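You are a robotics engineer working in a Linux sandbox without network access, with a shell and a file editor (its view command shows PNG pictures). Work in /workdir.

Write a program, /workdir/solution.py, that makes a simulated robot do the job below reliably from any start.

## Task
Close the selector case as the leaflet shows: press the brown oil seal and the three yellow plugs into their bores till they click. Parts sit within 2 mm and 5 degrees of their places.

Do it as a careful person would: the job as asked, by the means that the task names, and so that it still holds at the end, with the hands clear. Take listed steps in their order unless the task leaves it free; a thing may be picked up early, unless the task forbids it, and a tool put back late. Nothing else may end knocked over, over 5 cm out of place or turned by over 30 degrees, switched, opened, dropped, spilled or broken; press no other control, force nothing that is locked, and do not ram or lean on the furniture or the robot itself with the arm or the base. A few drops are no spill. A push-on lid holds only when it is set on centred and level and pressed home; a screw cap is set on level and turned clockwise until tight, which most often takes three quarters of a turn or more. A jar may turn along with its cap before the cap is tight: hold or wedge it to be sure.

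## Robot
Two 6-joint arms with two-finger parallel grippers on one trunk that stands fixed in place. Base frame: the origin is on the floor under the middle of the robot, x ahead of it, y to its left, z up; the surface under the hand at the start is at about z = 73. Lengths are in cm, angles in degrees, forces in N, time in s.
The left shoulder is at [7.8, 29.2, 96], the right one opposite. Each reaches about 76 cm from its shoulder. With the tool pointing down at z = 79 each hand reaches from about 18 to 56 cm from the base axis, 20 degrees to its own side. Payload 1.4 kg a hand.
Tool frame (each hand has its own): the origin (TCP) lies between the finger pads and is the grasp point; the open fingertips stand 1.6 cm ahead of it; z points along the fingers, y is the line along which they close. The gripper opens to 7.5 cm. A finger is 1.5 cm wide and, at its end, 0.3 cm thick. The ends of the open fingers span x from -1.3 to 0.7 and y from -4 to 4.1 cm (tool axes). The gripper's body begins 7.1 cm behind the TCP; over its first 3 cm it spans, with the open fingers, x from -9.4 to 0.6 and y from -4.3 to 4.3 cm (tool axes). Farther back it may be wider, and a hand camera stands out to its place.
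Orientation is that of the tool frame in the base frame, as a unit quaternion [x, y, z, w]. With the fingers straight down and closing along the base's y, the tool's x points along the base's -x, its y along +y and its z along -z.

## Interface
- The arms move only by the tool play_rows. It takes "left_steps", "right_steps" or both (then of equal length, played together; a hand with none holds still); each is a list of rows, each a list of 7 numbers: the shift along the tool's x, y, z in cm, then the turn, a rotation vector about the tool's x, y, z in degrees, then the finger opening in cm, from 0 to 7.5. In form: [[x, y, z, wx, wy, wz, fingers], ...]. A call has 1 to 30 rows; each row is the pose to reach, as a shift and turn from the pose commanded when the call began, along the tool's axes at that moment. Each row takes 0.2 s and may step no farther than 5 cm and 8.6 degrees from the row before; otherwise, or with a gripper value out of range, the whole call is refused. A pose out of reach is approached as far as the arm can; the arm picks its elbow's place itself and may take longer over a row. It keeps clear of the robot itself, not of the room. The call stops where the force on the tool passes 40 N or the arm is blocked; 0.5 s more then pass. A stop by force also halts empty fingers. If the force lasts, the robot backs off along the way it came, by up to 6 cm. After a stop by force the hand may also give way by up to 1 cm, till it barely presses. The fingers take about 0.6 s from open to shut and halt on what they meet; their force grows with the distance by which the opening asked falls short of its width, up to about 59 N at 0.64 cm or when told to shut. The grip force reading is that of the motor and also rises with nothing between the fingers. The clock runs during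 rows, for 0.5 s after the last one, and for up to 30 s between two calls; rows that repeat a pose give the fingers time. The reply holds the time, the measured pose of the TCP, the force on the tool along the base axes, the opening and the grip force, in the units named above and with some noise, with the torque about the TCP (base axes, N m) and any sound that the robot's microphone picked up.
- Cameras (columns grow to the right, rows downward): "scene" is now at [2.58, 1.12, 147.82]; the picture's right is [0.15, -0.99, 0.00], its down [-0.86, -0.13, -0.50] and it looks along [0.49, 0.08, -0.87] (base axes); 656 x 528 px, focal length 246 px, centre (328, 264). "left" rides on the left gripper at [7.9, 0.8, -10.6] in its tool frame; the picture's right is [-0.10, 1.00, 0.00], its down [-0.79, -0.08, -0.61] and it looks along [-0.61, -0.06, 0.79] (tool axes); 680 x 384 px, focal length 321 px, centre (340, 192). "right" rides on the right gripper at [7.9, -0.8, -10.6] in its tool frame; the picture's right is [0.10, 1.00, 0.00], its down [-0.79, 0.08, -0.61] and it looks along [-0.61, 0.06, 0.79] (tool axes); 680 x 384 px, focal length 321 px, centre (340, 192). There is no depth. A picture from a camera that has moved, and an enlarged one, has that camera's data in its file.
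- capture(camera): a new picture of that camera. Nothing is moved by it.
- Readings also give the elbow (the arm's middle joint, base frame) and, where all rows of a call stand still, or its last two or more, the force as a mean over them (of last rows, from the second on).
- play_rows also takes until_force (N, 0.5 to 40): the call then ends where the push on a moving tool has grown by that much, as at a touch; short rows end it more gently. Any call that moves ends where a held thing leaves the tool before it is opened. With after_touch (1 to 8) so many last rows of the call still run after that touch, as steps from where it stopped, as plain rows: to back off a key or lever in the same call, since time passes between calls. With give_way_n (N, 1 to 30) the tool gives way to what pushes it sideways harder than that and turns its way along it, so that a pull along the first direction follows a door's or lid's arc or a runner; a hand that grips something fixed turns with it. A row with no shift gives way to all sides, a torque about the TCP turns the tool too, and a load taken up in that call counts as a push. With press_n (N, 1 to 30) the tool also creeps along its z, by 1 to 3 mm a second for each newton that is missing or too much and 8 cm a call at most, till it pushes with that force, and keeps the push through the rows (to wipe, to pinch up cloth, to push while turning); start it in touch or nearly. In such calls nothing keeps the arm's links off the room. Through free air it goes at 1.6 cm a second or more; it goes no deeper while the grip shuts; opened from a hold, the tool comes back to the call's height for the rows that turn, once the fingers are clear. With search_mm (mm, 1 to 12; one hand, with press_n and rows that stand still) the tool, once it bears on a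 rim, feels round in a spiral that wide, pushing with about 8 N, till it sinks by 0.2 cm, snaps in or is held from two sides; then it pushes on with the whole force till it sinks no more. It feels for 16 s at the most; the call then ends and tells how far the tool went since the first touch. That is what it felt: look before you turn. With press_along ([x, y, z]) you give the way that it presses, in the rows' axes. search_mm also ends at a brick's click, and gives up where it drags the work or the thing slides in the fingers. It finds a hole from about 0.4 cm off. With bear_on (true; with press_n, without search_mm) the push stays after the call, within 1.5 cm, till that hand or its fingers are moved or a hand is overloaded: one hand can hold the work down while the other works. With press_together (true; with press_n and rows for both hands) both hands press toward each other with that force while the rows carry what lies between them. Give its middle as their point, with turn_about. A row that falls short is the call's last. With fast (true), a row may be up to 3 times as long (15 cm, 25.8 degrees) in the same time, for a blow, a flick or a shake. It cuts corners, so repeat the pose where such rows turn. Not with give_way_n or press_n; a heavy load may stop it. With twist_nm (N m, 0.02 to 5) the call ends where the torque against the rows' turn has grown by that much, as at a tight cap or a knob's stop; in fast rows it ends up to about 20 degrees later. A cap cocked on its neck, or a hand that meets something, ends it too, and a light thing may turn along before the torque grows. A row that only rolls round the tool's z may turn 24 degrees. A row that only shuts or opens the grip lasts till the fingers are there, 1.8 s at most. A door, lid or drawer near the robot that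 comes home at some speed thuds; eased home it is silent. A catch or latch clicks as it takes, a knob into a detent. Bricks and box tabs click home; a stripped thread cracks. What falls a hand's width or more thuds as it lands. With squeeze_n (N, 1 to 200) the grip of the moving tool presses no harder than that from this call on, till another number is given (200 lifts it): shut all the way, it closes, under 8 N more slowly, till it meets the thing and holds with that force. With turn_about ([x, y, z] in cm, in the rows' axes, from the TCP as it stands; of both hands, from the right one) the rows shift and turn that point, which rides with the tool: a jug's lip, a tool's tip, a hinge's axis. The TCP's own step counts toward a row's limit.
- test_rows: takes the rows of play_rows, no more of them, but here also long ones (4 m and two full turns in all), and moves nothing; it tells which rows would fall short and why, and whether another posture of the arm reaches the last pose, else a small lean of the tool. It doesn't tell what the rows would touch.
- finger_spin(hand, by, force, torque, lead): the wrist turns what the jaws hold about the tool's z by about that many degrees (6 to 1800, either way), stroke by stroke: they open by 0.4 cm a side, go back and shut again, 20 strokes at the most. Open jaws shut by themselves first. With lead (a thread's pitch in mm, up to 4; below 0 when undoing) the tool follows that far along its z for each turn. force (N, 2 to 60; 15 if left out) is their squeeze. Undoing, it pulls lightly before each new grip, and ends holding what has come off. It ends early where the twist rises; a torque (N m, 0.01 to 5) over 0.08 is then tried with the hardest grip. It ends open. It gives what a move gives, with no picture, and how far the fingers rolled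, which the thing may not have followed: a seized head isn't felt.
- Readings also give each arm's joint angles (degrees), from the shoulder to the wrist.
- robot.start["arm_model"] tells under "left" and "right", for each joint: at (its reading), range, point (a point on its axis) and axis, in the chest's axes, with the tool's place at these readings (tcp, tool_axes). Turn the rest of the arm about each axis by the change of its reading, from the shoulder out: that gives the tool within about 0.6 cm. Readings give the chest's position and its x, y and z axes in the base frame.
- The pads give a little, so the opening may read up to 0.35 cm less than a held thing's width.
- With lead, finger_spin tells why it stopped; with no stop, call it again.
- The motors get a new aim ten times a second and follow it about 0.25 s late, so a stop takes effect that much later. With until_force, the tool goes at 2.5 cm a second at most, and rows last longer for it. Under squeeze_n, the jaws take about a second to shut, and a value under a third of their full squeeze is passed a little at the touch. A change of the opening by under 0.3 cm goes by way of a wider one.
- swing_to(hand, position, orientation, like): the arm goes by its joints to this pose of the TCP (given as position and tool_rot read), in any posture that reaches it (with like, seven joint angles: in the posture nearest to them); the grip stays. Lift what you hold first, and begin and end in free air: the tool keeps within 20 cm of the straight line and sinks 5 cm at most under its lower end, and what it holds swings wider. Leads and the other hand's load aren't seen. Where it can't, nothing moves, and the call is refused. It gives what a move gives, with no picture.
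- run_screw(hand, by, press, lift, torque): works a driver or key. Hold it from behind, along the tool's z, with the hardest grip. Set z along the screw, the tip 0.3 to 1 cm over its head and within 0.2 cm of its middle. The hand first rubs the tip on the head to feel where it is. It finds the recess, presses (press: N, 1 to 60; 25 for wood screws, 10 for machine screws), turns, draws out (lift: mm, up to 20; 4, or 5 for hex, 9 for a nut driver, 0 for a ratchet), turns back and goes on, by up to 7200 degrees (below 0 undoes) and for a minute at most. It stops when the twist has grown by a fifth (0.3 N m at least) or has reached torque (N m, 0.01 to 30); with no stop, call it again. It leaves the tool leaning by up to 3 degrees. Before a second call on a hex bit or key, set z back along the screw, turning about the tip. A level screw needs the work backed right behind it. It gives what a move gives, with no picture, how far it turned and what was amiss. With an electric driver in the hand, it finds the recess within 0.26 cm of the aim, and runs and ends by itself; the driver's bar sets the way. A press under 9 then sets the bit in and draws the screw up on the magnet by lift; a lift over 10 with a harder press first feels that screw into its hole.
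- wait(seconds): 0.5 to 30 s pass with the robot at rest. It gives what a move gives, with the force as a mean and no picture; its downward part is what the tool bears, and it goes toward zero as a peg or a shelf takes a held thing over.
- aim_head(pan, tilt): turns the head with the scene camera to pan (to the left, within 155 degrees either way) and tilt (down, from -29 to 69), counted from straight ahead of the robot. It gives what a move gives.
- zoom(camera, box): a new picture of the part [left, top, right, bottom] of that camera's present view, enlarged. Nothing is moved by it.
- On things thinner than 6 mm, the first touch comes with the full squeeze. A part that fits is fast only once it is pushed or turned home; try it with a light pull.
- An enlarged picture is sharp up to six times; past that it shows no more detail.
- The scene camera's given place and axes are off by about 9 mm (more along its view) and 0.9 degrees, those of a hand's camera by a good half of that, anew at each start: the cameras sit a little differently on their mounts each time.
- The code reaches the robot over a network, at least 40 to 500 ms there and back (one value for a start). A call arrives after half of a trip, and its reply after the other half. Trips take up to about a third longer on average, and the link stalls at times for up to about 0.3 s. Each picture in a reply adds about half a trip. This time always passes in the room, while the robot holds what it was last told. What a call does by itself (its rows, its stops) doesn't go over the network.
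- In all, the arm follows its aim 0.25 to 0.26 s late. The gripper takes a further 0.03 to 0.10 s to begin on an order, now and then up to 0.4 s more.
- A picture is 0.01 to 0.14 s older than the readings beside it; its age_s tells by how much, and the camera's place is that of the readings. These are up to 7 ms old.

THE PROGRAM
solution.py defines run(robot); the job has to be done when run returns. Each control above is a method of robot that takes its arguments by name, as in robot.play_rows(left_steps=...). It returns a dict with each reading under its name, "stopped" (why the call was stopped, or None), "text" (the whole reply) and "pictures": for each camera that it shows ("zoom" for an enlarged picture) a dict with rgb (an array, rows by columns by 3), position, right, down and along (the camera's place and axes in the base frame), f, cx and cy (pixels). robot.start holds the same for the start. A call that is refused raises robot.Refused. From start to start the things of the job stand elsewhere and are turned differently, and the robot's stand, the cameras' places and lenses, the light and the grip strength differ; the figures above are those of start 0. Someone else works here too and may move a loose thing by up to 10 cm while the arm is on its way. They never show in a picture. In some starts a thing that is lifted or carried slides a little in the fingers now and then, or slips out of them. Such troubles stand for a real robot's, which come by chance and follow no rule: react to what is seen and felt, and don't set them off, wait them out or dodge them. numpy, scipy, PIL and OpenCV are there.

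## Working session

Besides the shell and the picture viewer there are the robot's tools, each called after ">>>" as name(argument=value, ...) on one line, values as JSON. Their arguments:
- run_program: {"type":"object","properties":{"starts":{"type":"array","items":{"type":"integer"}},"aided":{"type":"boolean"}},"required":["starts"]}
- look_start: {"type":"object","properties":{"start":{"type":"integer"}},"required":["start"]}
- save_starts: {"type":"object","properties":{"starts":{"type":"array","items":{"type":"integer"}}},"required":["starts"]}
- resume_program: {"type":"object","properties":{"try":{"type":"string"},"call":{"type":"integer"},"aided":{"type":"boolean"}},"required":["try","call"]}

Start 0 reads:
time: 0.0
left_position: [28.63, 17.89, 101.73]
left_tool_rot: [0.008, 1.0, 0.007, 0.01]
left_ft_force: [-0.4, -0.1, -1.2]
left_ft_torque: [-0.01, -0.07, 0.04]
left_width: 7.5
left_finger_force: 0.1
left_joint angles: [24.9, 5.2, 0.0, 90.5, 83.7, 91.1, 24.0]
left_elbow: [10.13, 28.26, 122.59]
right_position: [26.75, -7.12, 102.06]
right_tool_rot: [-0.008, 1.0, 0.0, 0.014]
right_ft_force: [0.1, 0.1, 0.3]
right_ft_torque: [0.01, -0.04, 0.02]
right_width: 7.51
right_finger_force: 0.1
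right_joint angles: [42.9, 14.9, 0.0, 78.2, 85.8, 91.0, 42.0]
right_elbow: [12.42, -24.12, 121.13]
chest position: [-0.01, 0.01, 96.01]
chest axes: [[1.0, -0.0002, 0.0], [0.0002, 1.0, 0.0], [0.0, 0.0, 1.0]]
head pan, tilt: [8.8, 60.3]
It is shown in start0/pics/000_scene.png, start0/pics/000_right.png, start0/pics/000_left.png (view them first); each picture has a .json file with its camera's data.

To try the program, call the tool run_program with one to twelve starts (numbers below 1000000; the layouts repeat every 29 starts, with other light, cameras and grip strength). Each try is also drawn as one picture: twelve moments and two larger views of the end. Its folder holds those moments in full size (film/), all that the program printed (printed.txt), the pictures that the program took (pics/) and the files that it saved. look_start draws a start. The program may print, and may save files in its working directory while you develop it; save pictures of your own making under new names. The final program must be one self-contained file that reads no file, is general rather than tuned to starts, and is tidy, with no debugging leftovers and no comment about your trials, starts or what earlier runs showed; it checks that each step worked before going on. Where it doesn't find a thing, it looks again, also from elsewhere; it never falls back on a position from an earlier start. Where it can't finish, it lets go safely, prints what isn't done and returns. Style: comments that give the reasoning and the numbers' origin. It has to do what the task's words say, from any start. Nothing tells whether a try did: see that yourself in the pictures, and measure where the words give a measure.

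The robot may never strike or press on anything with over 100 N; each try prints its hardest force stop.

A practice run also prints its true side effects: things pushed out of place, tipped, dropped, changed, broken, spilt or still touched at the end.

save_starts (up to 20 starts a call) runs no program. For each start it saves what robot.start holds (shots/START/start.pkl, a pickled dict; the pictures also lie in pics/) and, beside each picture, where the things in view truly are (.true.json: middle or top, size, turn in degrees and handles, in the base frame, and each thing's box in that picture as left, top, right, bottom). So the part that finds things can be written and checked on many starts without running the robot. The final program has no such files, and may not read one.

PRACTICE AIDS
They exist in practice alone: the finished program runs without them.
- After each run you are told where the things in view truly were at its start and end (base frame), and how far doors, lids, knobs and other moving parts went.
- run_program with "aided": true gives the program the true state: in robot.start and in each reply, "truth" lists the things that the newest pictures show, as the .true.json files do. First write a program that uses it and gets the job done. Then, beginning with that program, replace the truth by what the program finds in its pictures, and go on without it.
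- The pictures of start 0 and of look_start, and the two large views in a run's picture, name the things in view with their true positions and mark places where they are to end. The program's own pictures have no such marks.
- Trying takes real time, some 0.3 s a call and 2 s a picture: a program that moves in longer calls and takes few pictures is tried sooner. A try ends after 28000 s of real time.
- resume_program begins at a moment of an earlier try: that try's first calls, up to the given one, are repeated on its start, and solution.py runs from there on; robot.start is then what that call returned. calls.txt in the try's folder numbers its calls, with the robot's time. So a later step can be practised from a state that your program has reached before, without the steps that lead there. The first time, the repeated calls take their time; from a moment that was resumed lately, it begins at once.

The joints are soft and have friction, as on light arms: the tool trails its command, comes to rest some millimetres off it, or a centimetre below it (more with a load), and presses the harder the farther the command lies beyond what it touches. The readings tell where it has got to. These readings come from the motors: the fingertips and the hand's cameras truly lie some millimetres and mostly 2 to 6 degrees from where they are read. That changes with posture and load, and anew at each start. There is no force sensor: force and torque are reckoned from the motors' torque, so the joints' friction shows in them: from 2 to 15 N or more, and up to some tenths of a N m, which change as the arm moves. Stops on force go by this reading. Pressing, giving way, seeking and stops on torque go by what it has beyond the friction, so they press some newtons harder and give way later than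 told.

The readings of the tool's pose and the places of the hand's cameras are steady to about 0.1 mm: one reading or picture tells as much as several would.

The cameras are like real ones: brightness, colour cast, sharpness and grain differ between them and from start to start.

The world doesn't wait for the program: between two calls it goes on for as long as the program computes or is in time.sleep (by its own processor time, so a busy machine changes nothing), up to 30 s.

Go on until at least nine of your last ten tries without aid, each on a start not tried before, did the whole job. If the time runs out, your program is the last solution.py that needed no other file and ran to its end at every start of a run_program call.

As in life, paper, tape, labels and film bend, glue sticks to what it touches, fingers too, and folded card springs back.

```bash
cd /workdir; ls -laR . | head -50; cat start0/pics/*.json; nproc; python3 -V; pip list 2>/dev/null
```

```text
.:
total 16
drwxr-xr-x  4 agent agent 4096 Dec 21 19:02 .
drwxr-xr-x 22 root  root  4096 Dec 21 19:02 ..
drwxr-xr-x  2 agent agent 4096 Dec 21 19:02 pics
drwxr-xr-x  3 agent agent 4096 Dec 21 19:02 start0

./pics:
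total 8
drwxr-xr-x 2 agent agent 4096 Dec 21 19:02 .
drwxr-xr-x 4 agent agent 4096 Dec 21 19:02 ..

./start0:
total 12
drwxr-xr-x 3 agent agent 4096 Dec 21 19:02 .
drwxr-xr-x 4 agent agent 4096 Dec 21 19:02 ..
drwxr-xr-x 2 agent agent 4096 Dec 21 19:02 pics

./start0/pics:
total 1024
drwxr-xr-x 2 agent agent   4096 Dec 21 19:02 .
drwxr-xr-x 3 agent agent   4096 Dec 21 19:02 ..
-rw-r--r-- 1 agent agent    196 Jan  1  1970 000_left.json
-rw-r--r-- 1 agent agent 304299 Jan  1  1970 000_left.png
-rw-r--r-- 1 agent agent    195 Jan  1  1970 000_right.json
-rw-r--r-- 1 agent agent 293541 Jan  1  1970 000_right.png
-rw-r--r-- 1 agent agent    193 Jan  1  1970 000_scene.json
-rw-r--r-- 1 agent agent 424206 Jan  1  1970 000_scene.png
{"position": [20.45, 18.61, 112.25], "right": [0.1125, 0.9935, 0.0164], "down": [0.7734, -0.098, 0.6264], "along": [0.6239, -0.0577, -0.7793], "f": 320.6, "cx": 340.0, "cy": 192.0, "age_s": 0.138}{"position": [18.59, -8.04, 112.5], "right": [-0.113, 0.9936, -0.0013], "down": [0.7679, 0.0882, 0.6345], "along": [0.6305, 0.0707, -0.7729], "f": 320.6, "cx": 340.0, "cy": 192.0, "age_s": 0.122}{"position": [2.58, 1.12, 147.82], "right": [0.1529, -0.9882, 0.0], "down": [-0.858, -0.1327, -0.4961], "along": [0.4903, 0.0759, -0.8682], "f": 245.7, "cx": 328.0, "cy": 264.0, "age_s": 0.116}2
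Python 3.13.15
```

View /workdir/start0/pics/000_scene.png

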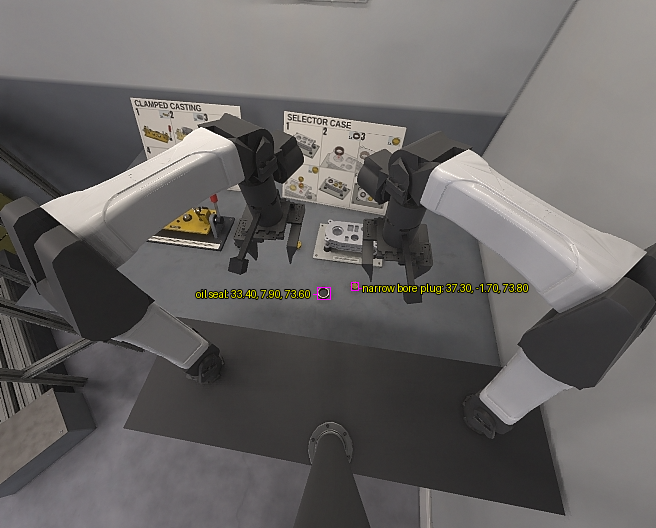

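View /workdir/start0/pics/000_right.png

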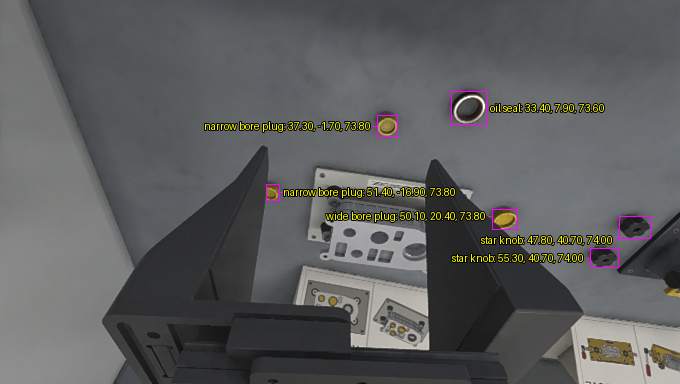

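View /workdir/start0/pics/000_left.png

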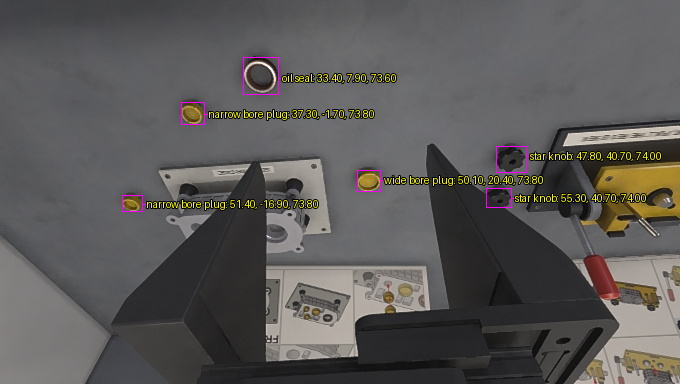

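>>> save_starts(starts=[0,1,2,3,4,5,6,7,8,9,10,11,12,13,14,15,16,17,18,19])

```text
shots/0: start.pkl, pics/000_scene.true.json, pics/000_right.true.json, pics/000_left.true.json
shots/1: start.pkl, pics/000_scene.true.json, pics/000_right.true.json, pics/000_left.true.json
shots/2: start.pkl, pics/000_scene.true.json, pics/000_right.true.json, pics/000_left.true.json
shots/3: start.pkl, pics/000_scene.true.json, pics/000_right.true.json, pics/000_left.true.json
shots/4: start.pkl, pics/000_scene.true.json, pics/000_right.true.json, pics/000_left.true.json
shots/5: start.pkl, pics/000_scene.true.json, pics/000_right.true.json, pics/000_left.true.json
shots/6: start.pkl, pics/000_scene.true.json, pics/000_right.true.json, pics/000_left.true.json
shots/7: start.pkl, pics/000_scene.true.json, pics/000_right.true.json, pics/000_left.true.json
shots/8: start.pkl, pics/000_scene.true.json, pics/000_right.true.json, pics/000_left.true.json
shots/9: start.pkl, pics/000_scene.true.json, pics/000_right.true.json, pics/000_left.true.json
shots/10: start.pkl, pics/000_scene.true.json, pics/000_right.true.json, pics/000_left.true.json
shots/11: start.pkl, pics/000_scene.true.json, pics/000_right.true.json, pics/000_left.true.json
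shots/12: start.pkl, pics/000_scene.true.json, pics/000_right.true.json, pics/000_left.true.json
shots/13: start.pkl, pics/000_scene.true.json, pics/000_right.true.json, pics/000_left.true.json
shots/14: start.pkl, pics/000_scene.true.json, pics/000_right.true.json, pics/000_left.true.json
shots/15: start.pkl, pics/000_scene.true.json, pics/000_right.true.json, pics/000_left.true.json
shots/16: start.pkl, pics/000_scene.true.json, pics/000_right.true.json, pics/000_left.true.json
shots/17: start.pkl, pics/000_scene.true.json, pics/000_right.true.json, pics/000_left.true.json
shots/18: start.pkl, pics/000_scene.true.json, pics/000_right.true.json, pics/000_left.true.json
shots/19: start.pkl, pics/000_scene.true.json, pics/000_right.true.json, pics/000_left.true.json
```

```bash
cd /workdir; python3 -c "
import numpy, scipy, cv2, PIL; print(numpy.__version__, scipy.__version__, cv2.__version__, PIL.__version__)"; python3 -c "import matplotlib" ; free -g
```

```text
2.3.5 1.16.1 4.12.0 12.3.0
               total        used        free      shared  buff/cache   available
Mem:               3           0           3           0           0           3
Swap:              0           0           0Traceback (most recent call last):
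  File "<string>", line 1, in <module>
    import matplotlib
ModuleNotFoundError: No module named 'matplotlib'
```

```bash
cd /workdir; ls shots/0 shots/0/pics; cat shots/0/pics/*.true.json; python3 -c "
import pickle,pprint
d=pickle.load(open('shots/0/start.pkl','rb'))
for k,v in d.items():
    if k=='pictures':
        for c,p in v.items(): print(c,{a:(b if a!='rgb' else b.shape) for a,b in p.items()})
    else: print(k,':',v)
"
```

```text
shots/0:
pics
start.pkl

shots/0/pics:
000_left.json
000_left.png
000_left.true.json
000_right.json
000_right.png
000_right.true.json
000_scene.json
000_scene.png
000_scene.true.json
{"time_s": 0.0, "things": [{"name": "oil seal", "centre": [33.4, 7.9, 73.6], "size": [4.0, 4.0, 1.2], "yaw": 95.0, "tilt": 0, "foot_top_z": [73.0, 74.2], "box": [243, 57, 278, 94]}, {"name": "wide bore plug", "centre": [50.1, 20.4, 73.8], "size": [3.4, 3.4, 1.7], "yaw": 8.0, "tilt": 0, "foot_top_z": [73.0, 74.7], "box": [357, 170, 380, 191]}, {"name": "narrow bore plug", "centre": [51.4, -16.9, 73.8], "size": [2.5, 2.5, 1.7], "yaw": 69.0, "tilt": 0, "foot_top_z": [73.0, 74.7], "box": [122, 195, 142, 211]}, {"name": "narrow bore plug", "centre": [37.3, -1.7, 73.8], "size": [2.5, 2.5, 1.7], "yaw": -67.0, "tilt": 0, "foot_top_z": [73.0, 74.7], "box": [181, 102, 204, 124]}, {"name": "star knob", "centre": [47.8, 40.7, 74.0], "size": [3.4, 3.4, 2.1], "yaw": -90.0, "tilt": 0, "foot_top_z": [73.0, 75.1], "box": [496, 146, 526, 172]}, {"name": "star knob", "centre": [55.3, 40.7, 74.0], "size": [3.4, 3.4, 2.1], "yaw": -90.0, "tilt": 0, "foot_top_z": [73.0, 75.1], "box": [486, 188, 511, 207]}]}{"time_s": 0.0, "things": [{"name": "oil seal", "centre": [33.4, 7.9, 73.6], "size": [4.0, 4.0, 1.2], "yaw": 95.0, "tilt": 0, "foot_top_z": [73.0, 74.2], "box": [451, 91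, 486, 124]}, {"name": "wide bore plug", "centre": [50.1, 20.4, 73.8], "size": [3.4, 3.4, 1.7], "yaw": 8.0, "tilt": 0, "foot_top_z": [73.0, 74.7], "box": [492, 209, 517, 229]}, {"name": "narrow bore plug", "centre": [51.4, -16.9, 73.8], "size": [2.5, 2.5, 1.7], "yaw": 69.0, "tilt": 0, "foot_top_z": [73.0, 74.7], "box": [266, 184, 279, 200]}, {"name": "narrow bore plug", "centre": [37.3, -1.7, 73.8], "size": [2.5, 2.5, 1.7], "yaw": -67.0, "tilt": 0, "foot_top_z": [73.0, 74.7], "box": [377, 115, 397, 136]}, {"name": "star knob", "centre": [47.8, 40.7, 74.0], "size": [3.4, 3.4, 2.1], "yaw": -90.0, "tilt": 0, "foot_top_z": [73.0, 75.1], "box": [619, 216, 650, 238]}, {"name": "star knob", "centre": [55.3, 40.7, 74.0], "size": [3.4, 3.4, 2.1], "yaw": -90.0, "tilt": 0, "foot_top_z": [73.0, 75.1], "box": [590, 248, 618, 267]}]}{"time_s": 0.0, "things": [{"name": "oil seal", "centre": [33.4, 7.9, 73.6], "size": [4.0, 4.0, 1.2], "yaw": 95.0, "tilt": 0, "foot_top_z": [73.0, 74.2], "box": [317, 287, 330, 299]}, {"name": "wide bore plug", "centre": [50.1, 20.4, 73.8], "size": [3.4, 3.4, 1.7], "yaw": 8.0, "tilt": 0, "foot_top_z": [73.0, 74.7]}, {"name": "narrow bore plug", "centre": [51.4, -16.9, 73.8], "size": [2.5, 2.5, 1.7], "yaw": 69.0, "tilt": 0, "foot_top_z": [73.0, 74.7]}, {"name": "narrow bore plug", "centre": [37.3, -1.7, 73.8], "size": [2.5, 2.5, 1.7], "yaw": -67.0, "tilt": 0, "foot_top_z": [73.0, 74.7], "box": [351, 282, 358, 290]}, {"name": "star knob", "centre": [47.8, 40.7, 74.0], "size": [3.4, 3.4, 2.1], "yaw": -90.0, "tilt": 0, "foot_top_z": [73.0, 75.1]}, {"name": "star knob", "centre": [55.3, 40.7, 74.0], "size": [3.4, 3.4, 2.1], "yaw": -90.0, "tilt": 0, "foot_top_z": [73.0, 75.1]}]}stopped : None
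text : time: 0.0
left_position: [28.63, 17.89, 101.73]
left_tool_rot: [0.008, 1.0, 0.007, 0.01]
left_ft_force: [-0.4, -0.1, -1.2]
left_ft_torque: [-0.01, -0.07, 0.04]
left_width: 7.5
left_finger_force: 0.1
left_joint angles: [24.9, 5.2, 0.0, 90.5, 83.7, 91.1, 24.0]
left_elbow: [10.13, 28.26, 122.59]
right_position: [26.75, -7.12, 102.06]
right_tool_rot: [-0.008, 1.0, 0.0, 0.014]
right_ft_force: [0.1, 0.1, 0.3]
right_ft_torque: [0.01, -0.04, 0.02]
right_width: 7.51
right_finger_force: 0.1
right_joint angles: [42.9, 14.9, 0.0, 78.2, 85.8, 91.0, 42.0]
right_elbow: [12.42, -24.12, 121.13]
chest position: [-0.01, 0.01, 96.01]
chest axes: [[1.0, -0.0002, 0.0], [0.0002, 1.0, 0.0], [0.0, 0.0, 1.0]]
head pan, tilt: [8.8, 60.3]
time : 0.0
left_position : [28.63, 17.89, 101.73]
left_tool_rot : [0.008, 1.0, 0.007, 0.01]
left_ft_force : [-0.4, -0.1, -1.2]
left_ft_torque : [-0.01, -0.07, 0.04]
left_width : 7.5
left_finger_force : 0.1
left_joint angles : [24.9, 5.2, 0.0, 90.5, 83.7, 91.1, 24.0]
left_elbow : [10.13, 28.26, 122.59]
right_position : [26.75, -7.12, 102.06]
right_tool_rot : [-0.008, 1.0, 0.0, 0.014]
right_ft_force : [0.1, 0.1, 0.3]
right_ft_torque : [0.01, -0.04, 0.02]
right_width : 7.51
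right_finger_force : 0.1
right_joint angles : [42.9, 14.9, 0.0, 78.2, 85.8, 91.0, 42.0]
right_elbow : [12.42, -24.12, 121.13]
chest position : [-0.01, 0.01, 96.01]
chest axes : [[1.0, -0.0002, 0.0], [0.0002, 1.0, 0.0], [0.0, 0.0, 1.0]]
head pan, tilt : [8.8, 60.3]
scene {'position': array([  2.58,   1.12, 147.82]), 'right': array([ 0.1529, -0.9882,  0.    ]), 'down': array([-0.858 , -0.1327, -0.4961]), 'along': array([ 0.4903,  0.0759, -0.8682]), 'f': 245.7, 'cx': 328.0, 'cy': 264.0, 'age_s': 0.116, 'rgb': (528, 656, 3)}
right {'position': array([ 18.59,  -8.04, 112.5 ]), 'right': array([-0.113 ,  0.9936, -0.0013]), 'down': array([0.7679, 0.0882, 0.6345]), 'along': array([ 0.6305,  0.0707, -0.7729]), 'f': 320.6, 'cx': 340.0, 'cy': 192.0, 'age_s': 0.122, 'rgb': (384, 680, 3)}
left {'position': array([ 20.45,  18.61, 112.25]), 'right': array([0.1125, 0.9935, 0.0164]), 'down': array([ 0.7734, -0.098 ,  0.6264]), 'along': array([ 0.6239, -0.0577, -0.7793]), 'f': 320.6, 'cx': 340.0, 'cy': 192.0, 'age_s': 0.138, 'rgb': (384, 680, 3)}
arm_model : {'left': {'at': [24.9, 5.18, 0.0, 90.47, 83.68, 91.12, 24.02], 'range': [[-148.0, 173.0], [-88.0, 118.0], [0.0, 0.0], [2.0, 175.0], [-88.0, 88.0], [2.0, 178.0], [-118.0, 118.0]], 'point': [[6.0, 30.0, -4.09], [7.81, 29.16, 0.0], [7.81, 29.16, 0.0], [9.97, 28.15, 26.29], [32.62, 17.64, 29.85], [36.29, 15.94, 22.5], [32.77, 17.65, 18.92]], 'axis': [[0.0, 0.0, -1.0], [0.421, 0.907, 0.0], [0.0, 0.0, 0.0], [0.421, 0.907, 0.0], [0.421, 0.907, 0.0], [0.907, -0.421, 0.0118], [-0.0189, -0.0129, 0.9997]], 'slides': [False, False, False, False, False, False, False], 'tcp': [28.62, 17.89, 5.75], 'tool_axes': [[-0.9997, 0.0154, -0.0187], [0.0152, 0.9998, 0.0131], [0.0189, 0.0129, -0.9997]]}, 'right': {'at': [42.87, 14.89, 0.0, 78.16, 85.78, 91.04,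 41.96], 'range': [[-148.0, 173.0], [-88.0, 118.0], [0.0, 0.0], [2.0, 175.0], [-88.0, 88.0], [2.0, 178.0], [-118.0, 118.0]], 'point': [[6.0, -30.0, -4.09], [7.46, -28.64, 0.0], [7.46, -28.64, 0.0], [12.44, -24.02, 25.51], [30.6, -7.16, 30.2], [33.61, -4.37, 22.88], [30.81, -7.06, 19.27]], 'axis': [[0.0, 0.0, 1.0], [-0.6804, 0.7329, 0.0], [0.0, 0.0, 0.0], [-0.6804, 0.7329, 0.0], [-0.6804, 0.7329, 0.0], [-0.7327, -0.6802, -0.0203], [0.0272, 0.0005, -0.9996]], 'slides': [False, False, False, False, False, False, False], 'tcp': [26.77, -7.12, 6.06], 'tool_axes': [[-0.9995, -0.0157, -0.0272], [-0.0157, 0.9999, 0.0001], [0.0272, 0.0005, -0.9996]]}}
```

```bash
cd /workdir; python3 -c "
from PIL import Image
import pickle
for part in range(2):
  W=Image.new('RGB',(400*4,300*3))
  for i in range(10):
    d=pickle.load(open(f'shots/{i+10*part}/start.pkl','rb'))
    im=Image.fromarray(d['pictures']['scene']['rgb']).crop((128,70,528,370))
    W.paste(im,(400*(i%4),300*(i//4)))
  W.save(f'pics/m{part}.png')
"
```

```text
(no output)
```

View /workdir/pics/m0.png

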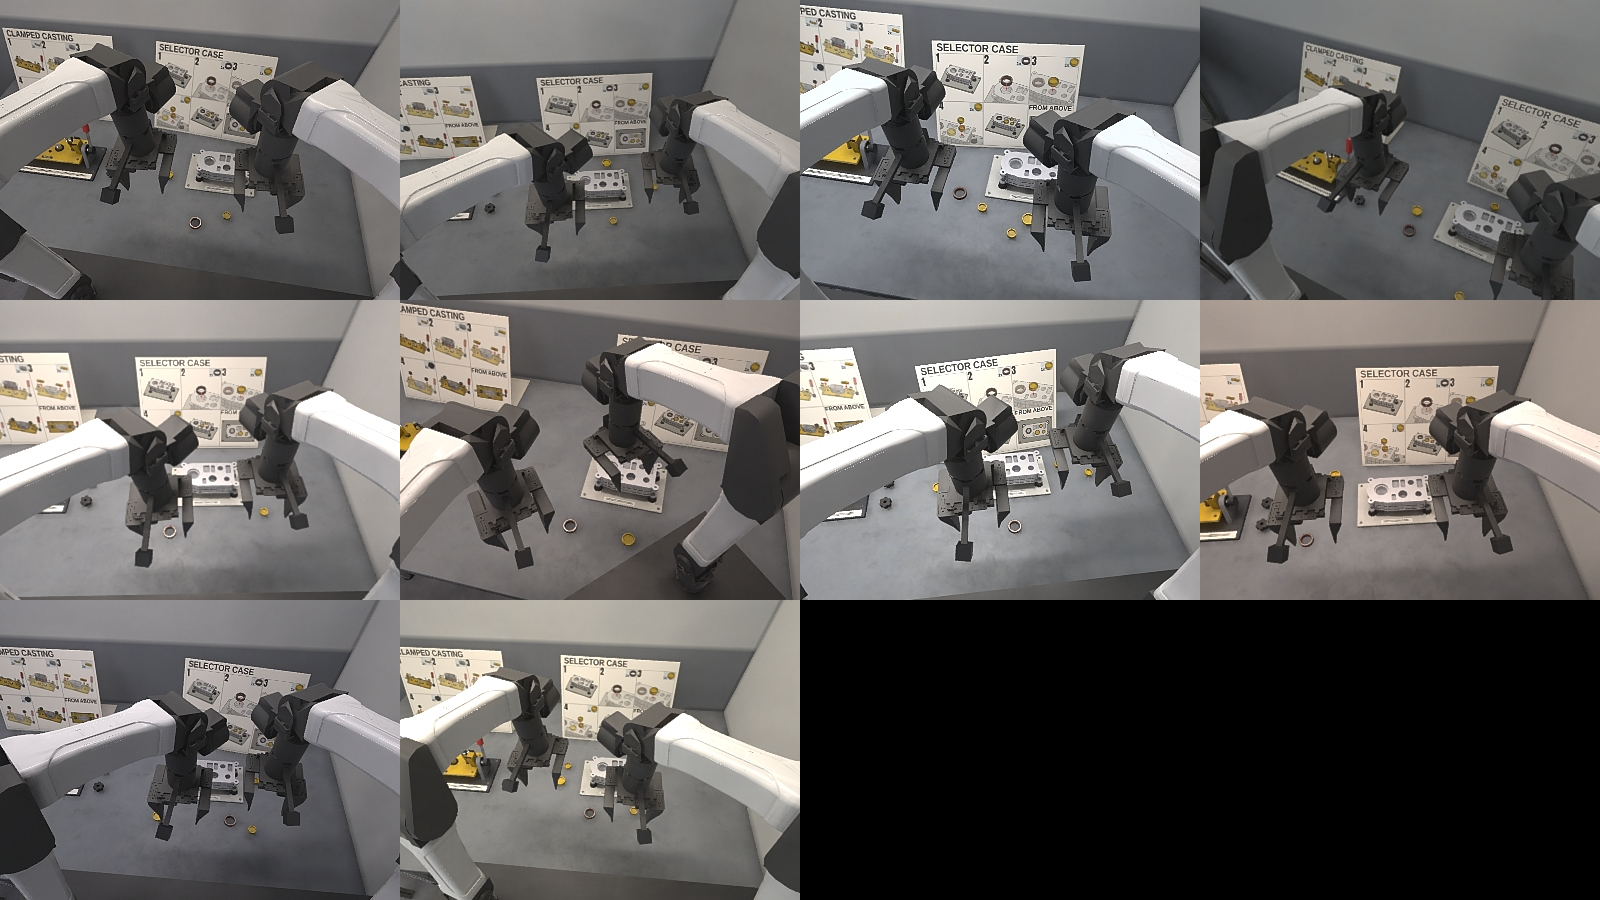

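View /workdir/pics/m1.png

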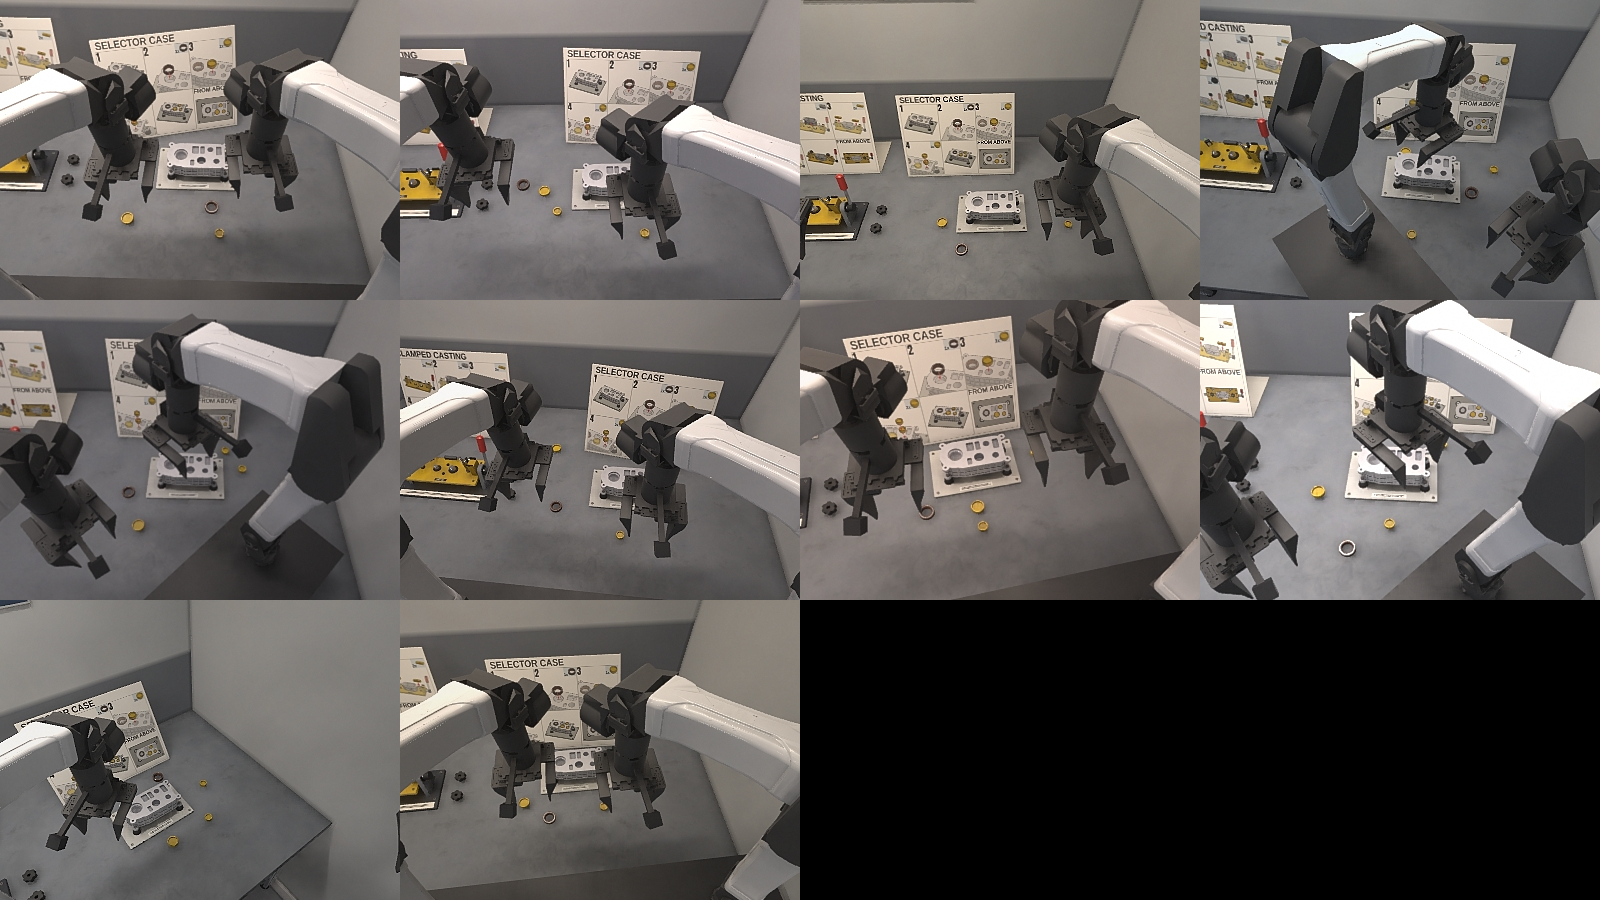

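```bash
cd /workdir; python3 -c "
import json,glob,pickle
for i in range(20):
    S={}
    for f in glob.glob(f'shots/{i}/pics/*.true.json'):
        for t in json.load(open(f))['things']:
            S[(t['name'],tuple(t['centre']))]=t
    d=pickle.load(open(f'shots/{i}/start.pkl','rb'))
    print(i,d['left_position'],d['right_position'],d['chest position'],d['head pan, tilt'])
    for k,t in sorted(S.items()): print('    ',k,t['size'],t['tilt'],t['foot_top_z'])
"
```

```text
0 [28.63, 17.89, 101.73] [26.75, -7.12, 102.06] [-0.01, 0.01, 96.01] [8.8, 60.3]
     ('narrow bore plug', (37.3, -1.7, 73.8)) [2.5, 2.5, 1.7] 0 [73.0, 74.7]
     ('narrow bore plug', (51.4, -16.9, 73.8)) [2.5, 2.5, 1.7] 0 [73.0, 74.7]
     ('oil seal', (33.4, 7.9, 73.6)) [4.0, 4.0, 1.2] 0 [73.0, 74.2]
     ('star knob', (47.8, 40.7, 74.0)) [3.4, 3.4, 2.1] 0 [73.0, 75.1]
     ('star knob', (55.3, 40.7, 74.0)) [3.4, 3.4, 2.1] 0 [73.0, 75.1]
     ('wide bore plug', (50.1, 20.4, 73.8)) [3.4, 3.4, 1.7] 0 [73.0, 74.7]
1 [26.63, 7.22, 97.64] [34.15, -19.76, 97.54] [0.0, 0.0, 96.0] [-3.2, 56.1]
     ('narrow bore plug', (40.5, -7.8, 73.8)) [2.5, 2.5, 1.7] 0 [73.0, 74.7]
     ('narrow bore plug', (54.0, -24.2, 73.8)) [2.5, 2.5, 1.7] 0 [73.0, 74.7]
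     ('oil seal', (44.2, 15.7, 73.6)) [4.0, 4.0, 1.2] 0 [73.0, 74.2]
     ('star knob', (47.8, 35.7, 74.0)) [3.4, 3.4, 2.1] 0 [73.0, 75.1]
     ('wide bore plug', (66.6, -7.2, 73.8)) [3.4, 3.4, 1.7] 0 [73.0, 74.7]
2 [32.51, 22.73, 97.49] [27.04, -5.18, 97.64] [0.0, -0.0, 96.02] [10.2, 56.7]
     ('narrow bore plug', (40.2, 4.4, 73.8)) [2.5, 2.5, 1.7] 0 [73.0, 74.7]
     ('narrow bore plug', (46.7, 13.5, 73.8)) [2.5, 2.5, 1.7] 0 [73.0, 74.7]
     ('oil seal', (50.6, 20.9, 73.6)) [4.0, 4.0, 1.2] 0 [73.0, 74.2]
     ('star knob', (52.8, 40.7, 74.0)) [3.4, 3.4, 2.1] 0 [73.0, 75.1]
     ('star knob', (60.3, 40.7, 74.0)) [3.4, 3.4, 2.1] 0 [73.0, 75.1]
     ('wide bore plug', (45.1, 0.6, 73.8)) [3.4, 3.4, 1.7] 0 [73.0, 74.7]
3 [33.17, 27.34, 98.06] [26.37, -7.12, 97.59] [-0.0, -0.01, 95.98] [26.2, 51.4]
     ('narrow bore plug', (32.5, 0.8, 73.8)) [2.5, 2.5, 1.7] 0 [73.0, 74.7]
     ('narrow bore plug', (65.4, 0.1, 73.8)) [2.5, 2.5, 1.7] 0 [73.0, 74.7]
     ('oil seal', (45.1, 21.3, 73.6)) [4.0, 4.0, 1.2] 0 [73.0, 74.2]
     ('star knob', (47.8, 40.7, 74.0)) [3.4, 3.4, 2.1] 0 [73.0, 75.1]
     ('star knob', (55.3, 40.7, 74.0)) [3.4, 3.4, 2.1] 0 [73.0, 75.1]
     ('wide bore plug', (52.5, 22.1, 73.8)) [3.4, 3.4, 1.7] 0 [73.0, 74.7]Traceback (most recent call last):
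  File "<string>", line 10, in <module>
    for k,t in sorted(S.items()): print('    ',k,t['size'],t['tilt'],t['foot_top_z'])
                                                 ~^^^^^^^^
KeyError: 'size'
```

```bash
cd /workdir; python3 -c "
import json,glob,pickle
for i in range(20):
    S={}
    for f in glob.glob(f'shots/{i}/pics/*.true.json'):
        for t in json.load(open(f))['things']:
            S[(t['name'],tuple(t.get('centre',t.get('top',[]))))]=t
    d=pickle.load(open(f'shots/{i}/start.pkl','rb'))
    print(i,d['left_position'],d['right_position'],d['head pan, tilt'], d['left_tool_rot'], d['right_tool_rot'])
    for k,t in sorted(S.items()): 
        if 'size' in t: 
            if 'star' not in k[0]: print('    ',k,t['size'],t['tilt'],t['foot_top_z'])
        else: print('    ',t)
"
```

```text
0 [28.63, 17.89, 101.73] [26.75, -7.12, 102.06] [8.8, 60.3] [0.008, 1.0, 0.007, 0.01] [-0.008, 1.0, 0.0, 0.014]
     ('narrow bore plug', (37.3, -1.7, 73.8)) [2.5, 2.5, 1.7] 0 [73.0, 74.7]
     ('narrow bore plug', (51.4, -16.9, 73.8)) [2.5, 2.5, 1.7] 0 [73.0, 74.7]
     ('oil seal', (33.4, 7.9, 73.6)) [4.0, 4.0, 1.2] 0 [73.0, 74.2]
     ('wide bore plug', (50.1, 20.4, 73.8)) [3.4, 3.4, 1.7] 0 [73.0, 74.7]
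1 [26.63, 7.22, 97.64] [34.15, -19.76, 97.54] [-3.2, 56.1] [0.008, 1.0, 0.0, 0.012] [-0.004, 1.0, 0.011, 0.004]
     ('narrow bore plug', (40.5, -7.8, 73.8)) [2.5, 2.5, 1.7] 0 [73.0, 74.7]
     ('narrow bore plug', (54.0, -24.2, 73.8)) [2.5, 2.5, 1.7] 0 [73.0, 74.7]
     ('oil seal', (44.2, 15.7, 73.6)) [4.0, 4.0, 1.2] 0 [73.0, 74.2]
     ('wide bore plug', (66.6, -7.2, 73.8)) [3.4, 3.4, 1.7] 0 [73.0, 74.7]
2 [32.51, 22.73, 97.49] [27.04, -5.18, 97.64] [10.2, 56.7] [0.004, 1.0, -0.001, 0.005] [-0.008, 1.0, -0.001, 0.011]
     ('narrow bore plug', (40.2, 4.4, 73.8)) [2.5, 2.5, 1.7] 0 [73.0, 74.7]
     ('narrow bore plug', (46.7, 13.5, 73.8)) [2.5, 2.5, 1.7] 0 [73.0, 74.7]
     ('oil seal', (50.6, 20.9, 73.6)) [4.0, 4.0, 1.2] 0 [73.0, 74.2]
     ('wide bore plug', (45.1, 0.6, 73.8)) [3.4, 3.4, 1.7] 0 [73.0, 74.7]
3 [33.17, 27.34, 98.06] [26.37, -7.12, 97.59] [26.2, 51.4] [0.003, 1.0, -0.002, -0.005] [-0.009, 1.0, 0.001, 0.008]
     ('narrow bore plug', (32.5, 0.8, 73.8)) [2.5, 2.5, 1.7] 0 [73.0, 74.7]
     ('narrow bore plug', (65.4, 0.1, 73.8)) [2.5, 2.5, 1.7] 0 [73.0, 74.7]
     ('oil seal', (45.1, 21.3, 73.6)) [4.0, 4.0, 1.2] 0 [73.0, 74.2]
     ('wide bore plug', (52.5, 22.1, 73.8)) [3.4, 3.4, 1.7] 0 [73.0, 74.7]
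     {'name': 'yellow tilting fixture', 'centre': [53.1, 61.8, 79.5], 'handles': [[56.1, 47.9, 88.8]], 'moves': 'turns', 'axis': [0.0, -1.0, 0.0], 'pivot': [52.8, 63.2, 79.8], 'now': -0.0, 'shut_open': [0.0, 40.0], 'box': [507, 119, 680, 240]}
4 [26.22, 7.72, 97.49] [29.87, -14.44, 97.63] [-0.6, 57.7] [0.007, 1.0, -0.003, 0.004] [-0.008, 1.0, 0.012, 0.002]
     ('narrow bore plug', (43.1, -20.8, 73.8)) [2.5, 2.5, 1.7] 0 [73.0, 74.7]
     ('narrow bore plug', (54.7, -29.1, 73.8)) [2.5, 2.5, 1.7] 0 [73.0, 74.7]
     ('oil seal', (36.9, 8.5, 73.6)) [4.0, 4.0, 1.2] 0 [73.0, 74.2]
     ('wide bore plug', (64.5, 15.9, 73.8)) [3.4, 3.4, 1.7] 0 [73.0, 74.7]
5 [27.03, -4.17, 98.0] [27.4, -28.77, 97.52] [-31.3, 58.8] [0.01, 1.0, -0.006, 0.009] [-0.005, 1.0, 0.001, 0.009]
     ('narrow bore plug', (44.4, -46.6, 73.8)) [2.5, 2.5, 1.7] 0 [73.0, 74.7]
     ('narrow bore plug', (55.9, -38.4, 73.8)) [2.5, 2.5, 1.7] 0 [73.0, 74.7]
     ('oil seal', (35.5, -15.7, 73.6)) [4.0, 4.0, 1.2] 0 [73.0, 74.2]
     ('wide bore plug', (23.5, -26.9, 73.8)) [3.4, 3.4, 1.7] 0 [73.0, 74.7]
6 [27.06, 3.6, 97.78] [33.93, -20.56, 97.56] [-6.3, 58.6] [0.007, 1.0, 0.003, 0.007] [-0.005, 1.0, 0.004, 0.007]
     ('leaflet', (73.4, -4.7, 86.3)) [42.0, 19.3, 26.5] 0 [73.0, 99.5]
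     ('narrow bore plug', (52.2, -34.0, 73.8)) [2.5, 2.5, 1.7] 0 [73.0, 74.7]
     ('narrow bore plug', (56.6, -24.9, 73.8)) [2.5, 2.5, 1.7] 0 [73.0, 74.7]
     ('oil seal', (35.9, -7.4, 73.6)) [4.0, 4.0, 1.2] 0 [73.0, 74.2]
     ('wide bore plug', (51.7, 14.8, 73.8)) [3.4, 3.4, 1.7] 0 [73.0, 74.7]
7 [30.44, 13.6, 97.56] [29.78, -14.82, 97.6] [-2.2, 55.8] [0.006, 1.0, -0.012, -0.001] [-0.004, 1.0, 0.012, -0.001]
     ('narrow bore plug', (53.0, -30.9, 73.8)) [2.5, 2.5, 1.7] 0 [73.0, 74.7]
     ('narrow bore plug', (55.2, -20.2, 73.8)) [2.5, 2.5, 1.7] 0 [73.0, 74.7]
     ('oil seal', (42.6, 22.8, 73.6)) [4.0, 4.0, 1.2] 0 [73.0, 74.2]
     ('wide bore plug', (64.9, 16.2, 73.8)) [3.4, 3.4, 1.7] 0 [73.0, 74.7]
8 [26.67, 6.82, 97.62] [31.03, -11.89, 97.67] [4.9, 58.8] [0.007, 1.0, 0.001, 0.011] [-0.009, 1.0, 0.01, 0.003]
     ('narrow bore plug', (35.8, -12.9, 73.8)) [2.5, 2.5, 1.7] 0 [73.0, 74.7]
     ('narrow bore plug', (54.9, -14.7, 73.8)) [2.5, 2.5, 1.7] 0 [73.0, 74.7]
     ('oil seal', (38.7, -5.9, 73.6)) [4.0, 4.0, 1.2] 0 [73.0, 74.2]
     ('wide bore plug', (38.2, 17.8, 73.8)) [3.4, 3.4, 1.7] 0 [73.0, 74.7]
9 [34.4, 20.12, 97.57] [26.81, -3.12, 97.68] [5.0, 58.5] [0.004, 1.0, 0.008, 0.007] [-0.008, 1.0, 0.011, -0.004]
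     ('narrow bore plug', (40.6, -5.6, 73.8)) [2.5, 2.5, 1.7] 0 [73.0, 74.7]
     ('narrow bore plug', (57.7, 19.8, 73.8)) [2.5, 2.5, 1.7] 0 [73.0, 74.7]
     ('oil seal', (38.7, 9.3, 73.6)) [4.0, 4.0, 1.2] 0 [73.0, 74.2]
     ('wide bore plug', (50.7, 21.4, 73.8)) [3.4, 3.4, 1.7] 0 [73.0, 74.7]
10 [29.82, 15.13, 97.5] [31.4, -11.45, 97.66] [0.2, 60.2] [0.006, 1.0, -0.006, 0.005] [-0.008, 1.0, 0.0, 0.007]
     ('narrow bore plug', (31.7, -5.3, 73.8)) [2.5, 2.5, 1.7] 0 [73.0, 74.7]
     ('narrow bore plug', (55.6, -14.0, 73.8)) [2.5, 2.5, 1.7] 0 [73.0, 74.7]
     ('oil seal', (40.0, -3.1, 73.6)) [4.0, 4.0, 1.2] 0 [73.0, 74.2]
     ('wide bore plug', (35.5, 20.6, 73.8)) [3.4, 3.4, 1.7] 0 [73.0, 74.7]
11 [32.54, 22.86, 100.68] [26.66, -7.52, 97.46] [-1.0, 57.7] [0.003, 1.0, 0.002, 0.007] [-0.01, 1.0, -0.003, 0.013]
     ('narrow bore plug', (37.4, -12.4, 73.8)) [2.5, 2.5, 1.7] 0 [73.0, 74.7]
     ('narrow bore plug', (45.0, 12.9, 73.8)) [2.5, 2.5, 1.7] 0 [73.0, 74.7]
     ('oil seal', (55.3, 24.5, 73.6)) [4.0, 4.0, 1.2] 0 [73.0, 74.2]
     ('wide bore plug', (52.4, 17.4, 73.8)) [3.4, 3.4, 1.7] 0 [73.0, 74.7]
12 [27.18, 45.03, 99.91] [29.76, -14.88, 101.55] [-1.3, 53.2] [-0.009, 1.0, 0.003, -0.004] [-0.006, 1.0, 0.011, 0.001]
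     ('narrow bore plug', (47.9, -24.4, 73.8)) [2.5, 2.5, 1.7] 0 [73.0, 74.7]
     ('narrow bore plug', (60.9, -22.1, 73.8)) [2.5, 2.5, 1.7] 0 [73.0, 74.7]
     ('oil seal', (39.7, 11.4, 73.6)) [4.0, 4.0, 1.2] 0 [73.0, 74.2]
     ('wide bore plug', (49.6, 18.6, 73.8)) [3.4, 3.4, 1.7] 0 [73.0, 74.7]
     {'name': 'yellow tilting fixture', 'centre': [53.1, 61.8, 79.5], 'handles': [[56.1, 47.9, 88.8]], 'moves': 'turns', 'axis': [0.0, -1.0, 0.0], 'pivot': [52.8, 63.2, 79.8], 'now': -0.0, 'shut_open': [0.0, 40.0], 'box': [378, 190, 619, 328]}
13 [27.63, 35.65, 97.49] [26.02, 3.2, 97.83] [50.8, 60.6] [0.01, 1.0, 0.011, 0.006] [-0.012, 1.0, -0.005, -0.018]
     ('leaflet', (57.0, 55.1, 86.3)) [42.0, 19.3, 26.5] 0 [73.0, 99.5]
     ('narrow bore plug', (21.6, 26.6, 73.8)) [2.5, 2.5, 1.7] 0 [73.0, 74.7]
     ('narrow bore plug', (56.5, 26.8, 73.8)) [2.5, 2.5, 1.7] 0 [73.0, 74.7]
     ('oil seal', (45.0, 25.5, 73.6)) [4.0, 4.0, 1.2] 0 [73.0, 74.2]
     ('wide bore plug', (39.2, 50.2, 73.8)) [3.4, 3.4, 1.7] 0 [73.0, 74.7]
14 [26.94, -3.17, 97.85] [26.51, -29.37, 100.12] [-43.4, 58.4] [0.011, 1.0, -0.013, 0.0] [-0.003, 1.0, 0.006, 0.008]
     ('leaflet', (60.2, -52.7, 86.3)) [42.0, 19.3, 26.5] 0 [73.0, 99.5]
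     ('narrow bore plug', (28.7, -51.8, 73.8)) [2.5, 2.5, 1.7] 0 [73.0, 74.7]
     ('narrow bore plug', (37.7, -53.5, 73.8)) [2.5, 2.5, 1.7] 0 [73.0, 74.7]
     ('oil seal', (47.4, -20.1, 73.6)) [4.0, 4.0, 1.2] 0 [73.0, 74.2]
     ('wide bore plug', (36.1, -15.3, 73.8)) [3.4, 3.4, 1.7] 0 [73.0, 74.7]
15 [33.52, 21.5, 97.52] [26.54, -6.24, 97.61] [6.1, 56.6] [0.004, 1.0, 0.006, 0.006] [-0.009, 1.0, 0.002, 0.007]
     ('narrow bore plug', (36.3, -2.2, 73.8)) [2.5, 2.5, 1.7] 0 [73.0, 74.7]
     ('narrow bore plug', (45.2, -18.6, 73.8)) [2.5, 2.5, 1.7] 0 [73.0, 74.7]
     ('oil seal', (44.7, 19.5, 73.6)) [4.0, 4.0, 1.2] 0 [73.0, 74.2]
     ('wide bore plug', (69.9, 23.9, 73.8)) [3.4, 3.4, 1.7] 0 [73.0, 74.7]
     {'name': 'yellow tilting fixture', 'centre': [53.1, 56.8, 79.5], 'handles': [[56.1, 42.9, 88.8]], 'moves': 'turns', 'axis': [0.0, -1.0, 0.0], 'pivot': [52.8, 58.2, 79.8], 'now': -0.0, 'shut_open': [0.0, 40.0], 'box': [524, 148, 680, 308]}
16 [30.94, 12.1, 97.74] [28.89, -16.67, 102.42] [-11.3, 60.0] [0.008, 1.0, -0.01, 0.003] [-0.005, 1.0, 0.011, 0.003]
     ('narrow bore plug', (34.7, -2.5, 73.8)) [2.5, 2.5, 1.7] 0 [73.0, 74.7]
     ('narrow bore plug', (54.6, -21.4, 73.8)) [2.5, 2.5, 1.7] 0 [73.0, 74.7]
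     ('oil seal', (41.9, 11.1, 73.6)) [4.0, 4.0, 1.2] 0 [73.0, 74.2]
     ('wide bore plug', (40.5, -2.2, 73.8)) [3.4, 3.4, 1.7] 0 [73.0, 74.7]
17 [26.83, -4.14, 98.14] [24.53, -31.19, 102.35] [-41.1, 57.0] [0.01, 1.0, -0.015, 0.002] [-0.011, 1.0, -0.01, 0.002]
     ('narrow bore plug', (31.9, -29.8, 73.8)) [2.5, 2.5, 1.7] 0 [73.0, 74.7]
     ('narrow bore plug', (41.1, -57.7, 73.8)) [2.5, 2.5, 1.7] 0 [73.0, 74.7]
     ('oil seal', (33.8, -18.3, 73.6)) [4.0, 4.0, 1.2] 0 [73.0, 74.2]
     ('wide bore plug', (51.4, -22.1, 73.8)) [3.4, 3.4, 1.7] 0 [73.0, 74.7]
18 [29.16, 27.09, 97.47] [29.58, -39.55, 97.11] [8.9, 51.8] [0.004, 1.0, 0.008, 0.005] [0.007, 1.0, 0.003, -0.02]
     ('narrow bore plug', (51.6, 5.8, 73.8)) [2.5, 2.5, 1.7] 0 [73.0, 74.7]
     ('narrow bore plug', (66.0, 9.5, 73.8)) [2.5, 2.5, 1.7] 0 [73.0, 74.7]
     ('oil seal', (67.2, 26.9, 73.6)) [4.0, 4.0, 1.2] 0 [73.0, 74.2]
     ('wide bore plug', (41.2, 15.6, 73.8)) [3.4, 3.4, 1.7] 0 [73.0, 74.7]
19 [31.19, 11.17, 97.82] [25.66, -9.11, 100.35] [-7.2, 60.6] [0.008, 1.0, -0.011, 0.002] [-0.009, 1.0, 0.01, 0.003]
     ('narrow bore plug', (38.8, -6.5, 73.8)) [2.5, 2.5, 1.7] 0 [73.0, 74.7]
     ('narrow bore plug', (52.9, -18.7, 73.8)) [2.5, 2.5, 1.7] 0 [73.0, 74.7]
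     ('oil seal', (37.0, 11.0, 73.6)) [4.0, 4.0, 1.2] 0 [73.0, 74.2]
     ('wide bore plug', (42.9, 18.9, 73.8)) [3.4, 3.4, 1.7] 0 [73.0, 74.7]
```

```bash
cd /workdir; cat > solution.py <<'EOF'
import numpy as np
from PIL import Image
def run(robot):
    r = robot.zoom(camera="scene", box=[220,160,350,255])
    print(r["text"]); print({k:v for k,v in r["pictures"]["zoom"].items() if k!='rgb'}, r["pictures"]["zoom"]['rgb'].shape)
    robot.zoom(camera="scene", box=[220,165,285,215])
    robot.zoom(camera="scene", box=[280,165,345,215])
    robot.zoom(camera="scene", box=[220,205,285,255])
    robot.zoom(camera="scene", box=[280,205,345,255])
    robot.zoom(camera="scene", box=[260,240,370,330])
    print(robot.start.get('truth'))
EOF
```

```text
(no output)
```

>>> run_program(starts=[12], aided=true)

```text
start 12: the program ran to its end; ended at 2 s after 6 calls; force stops 0; side effects: none; picture: runs/002_start12/film.png
truly, at the start (base frame, cm): oil seal middle [39.7, 11.4, 73.6], turned -171.0 degrees; wide bore plug middle [49.6, 18.6, 73.8], turned 151.0 degrees; narrow bore plug middle [60.9, -22.1, 73.8], turned 123.0 degrees; narrow bore plug middle [47.9, -24.4, 73.8], turned -161.0 degrees; star knob middle [47.8, 40.7, 74.0], turned -90.0 degrees; yellow tilting fixture middle [53.1, 61.8, 79.5], turned to -0.0 degrees (shut 0.0, open 40.0); star knob middle [55.3, 40.7, 74.0], turned -90.0 degrees
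truly, at the end (base frame, cm): oil seal middle [39.7, 11.4, 73.6], turned -171.0 degrees; wide bore plug middle [49.6, 18.6, 73.8], turned 151.0 degrees; narrow bore plug middle [60.9, -22.1, 73.8], turned 123.0 degrees; narrow bore plug middle [47.9, -24.4, 73.8], turned -161.0 degrees; star knob middle [47.8, 40.7, 74.0], turned -90.0 degrees; yellow tilting fixture middle [53.1, 61.8, 79.5], turned to -0.0 degrees (shut 0.0, open 40.0); star knob middle [55.3, 40.7, 74.0], turned -90.0 degrees
truly, parts that move: yellow tilting fixture turns from 0 (shut) to 40 (open) degrees: -0 at the start, -0 to -0 on the way, -0 at the end
5.05 times; it has an f, cx and cy of its own
{'position': array([  3.56,  -0.18, 148.77]), 'right': array([-0.0223, -0.9998,  0.    ]), 'down': array([-0.8003,  0.0178, -0.5993]), 'along': array([ 0.5991, -0.0134, -0.8005]), 'f': 1285.1, 'cx': 545.0, 'cy': 549.1, 'age_s': 0.043} (528, 656, 3)
[{'name': 'oil seal', 'centre': [39.7, 11.4, 73.6], 'size': [4.0, 4.0, 1.2], 'yaw': -171.0, 'tilt': 0, 'foot_top_z': [73.0, 74.2]}, {'name': 'wide bore plug', 'centre': [49.6, 18.6, 73.8], 'size': [3.4, 3.4, 1.7], 'yaw': 151.0, 'tilt': 0, 'foot_top_z': [73.0, 74.7]}, {'name': 'narrow bore plug', 'centre': [60.9, -22.1, 73.8], 'size': [2.5, 2.5, 1.7], 'yaw': 123.0, 'tilt': 0, 'foot_top_z': [73.0, 74.7]}, {'name': 'narrow bore plug', 'centre': [47.9, -24.4, 73.8], 'size': [2.5, 2.5, 1.7], 'yaw': -161.0, 'tilt': 0, 'foot_top_z': [73.0, 74.7]}, {'name': 'star knob', 'centre': [47.8, 40.7, 74.0], 'size': [3.4, 3.4, 2.1], 'yaw': -90.0, 'tilt': 0, 'foot_top_z': [73.0, 75.1]}, {'name': 'yellow tilting fixture', 'centre': [53.1, 61.8, 79.5], 'handles': [[56.1, 47.9, 88.8]], 'moves': 'turns', 'axis': [0.0, -1.0, 0.0], 'pivot': [52.8, 63.2, 79.8], 'now': -0.0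, 'shut_open': [0.0, 40.0]}, {'name': 'star knob', 'centre': [55.3, 40.7, 74.0], 'size': [3.4, 3.4, 2.1], 'yaw': -90.0, 'tilt': 0, 'foot_top_z': [73.0, 75.1]}]
```

```bash
cd /workdir; ls -R runs | head -50; cat runs/002_start12/calls.txt
```

```text
runs:
002_start12

runs/002_start12:
calls.txt
film
film.png
pics
printed.txt
solution.py

runs/002_start12/film:
00_0s.png
01_0s.png
02_0s.png
03_0s.png
04_0s.png
05_0s.png
06_2s.png
07_2s.png
08_2s.png
09_2s.png
10_2s.png
11_2s.png

runs/002_start12/pics:
000_left.json
000_left.png
000_right.json
000_right.png
000_scene.json
000_scene.png
001_zoom.json
001_zoom.png
002_zoom.json
002_zoom.png
003_zoom.json
003_zoom.png
004_zoom.json
004_zoom.png
005_zoom.json
005_zoom.png
006_zoom.json
006_zoom.png
1 0.1 s zoom
2 0.6 s zoom
3 1.0 s zoom
4 1.3 s zoom
5 1.7 s zoom
6 2.1 s zoom
```

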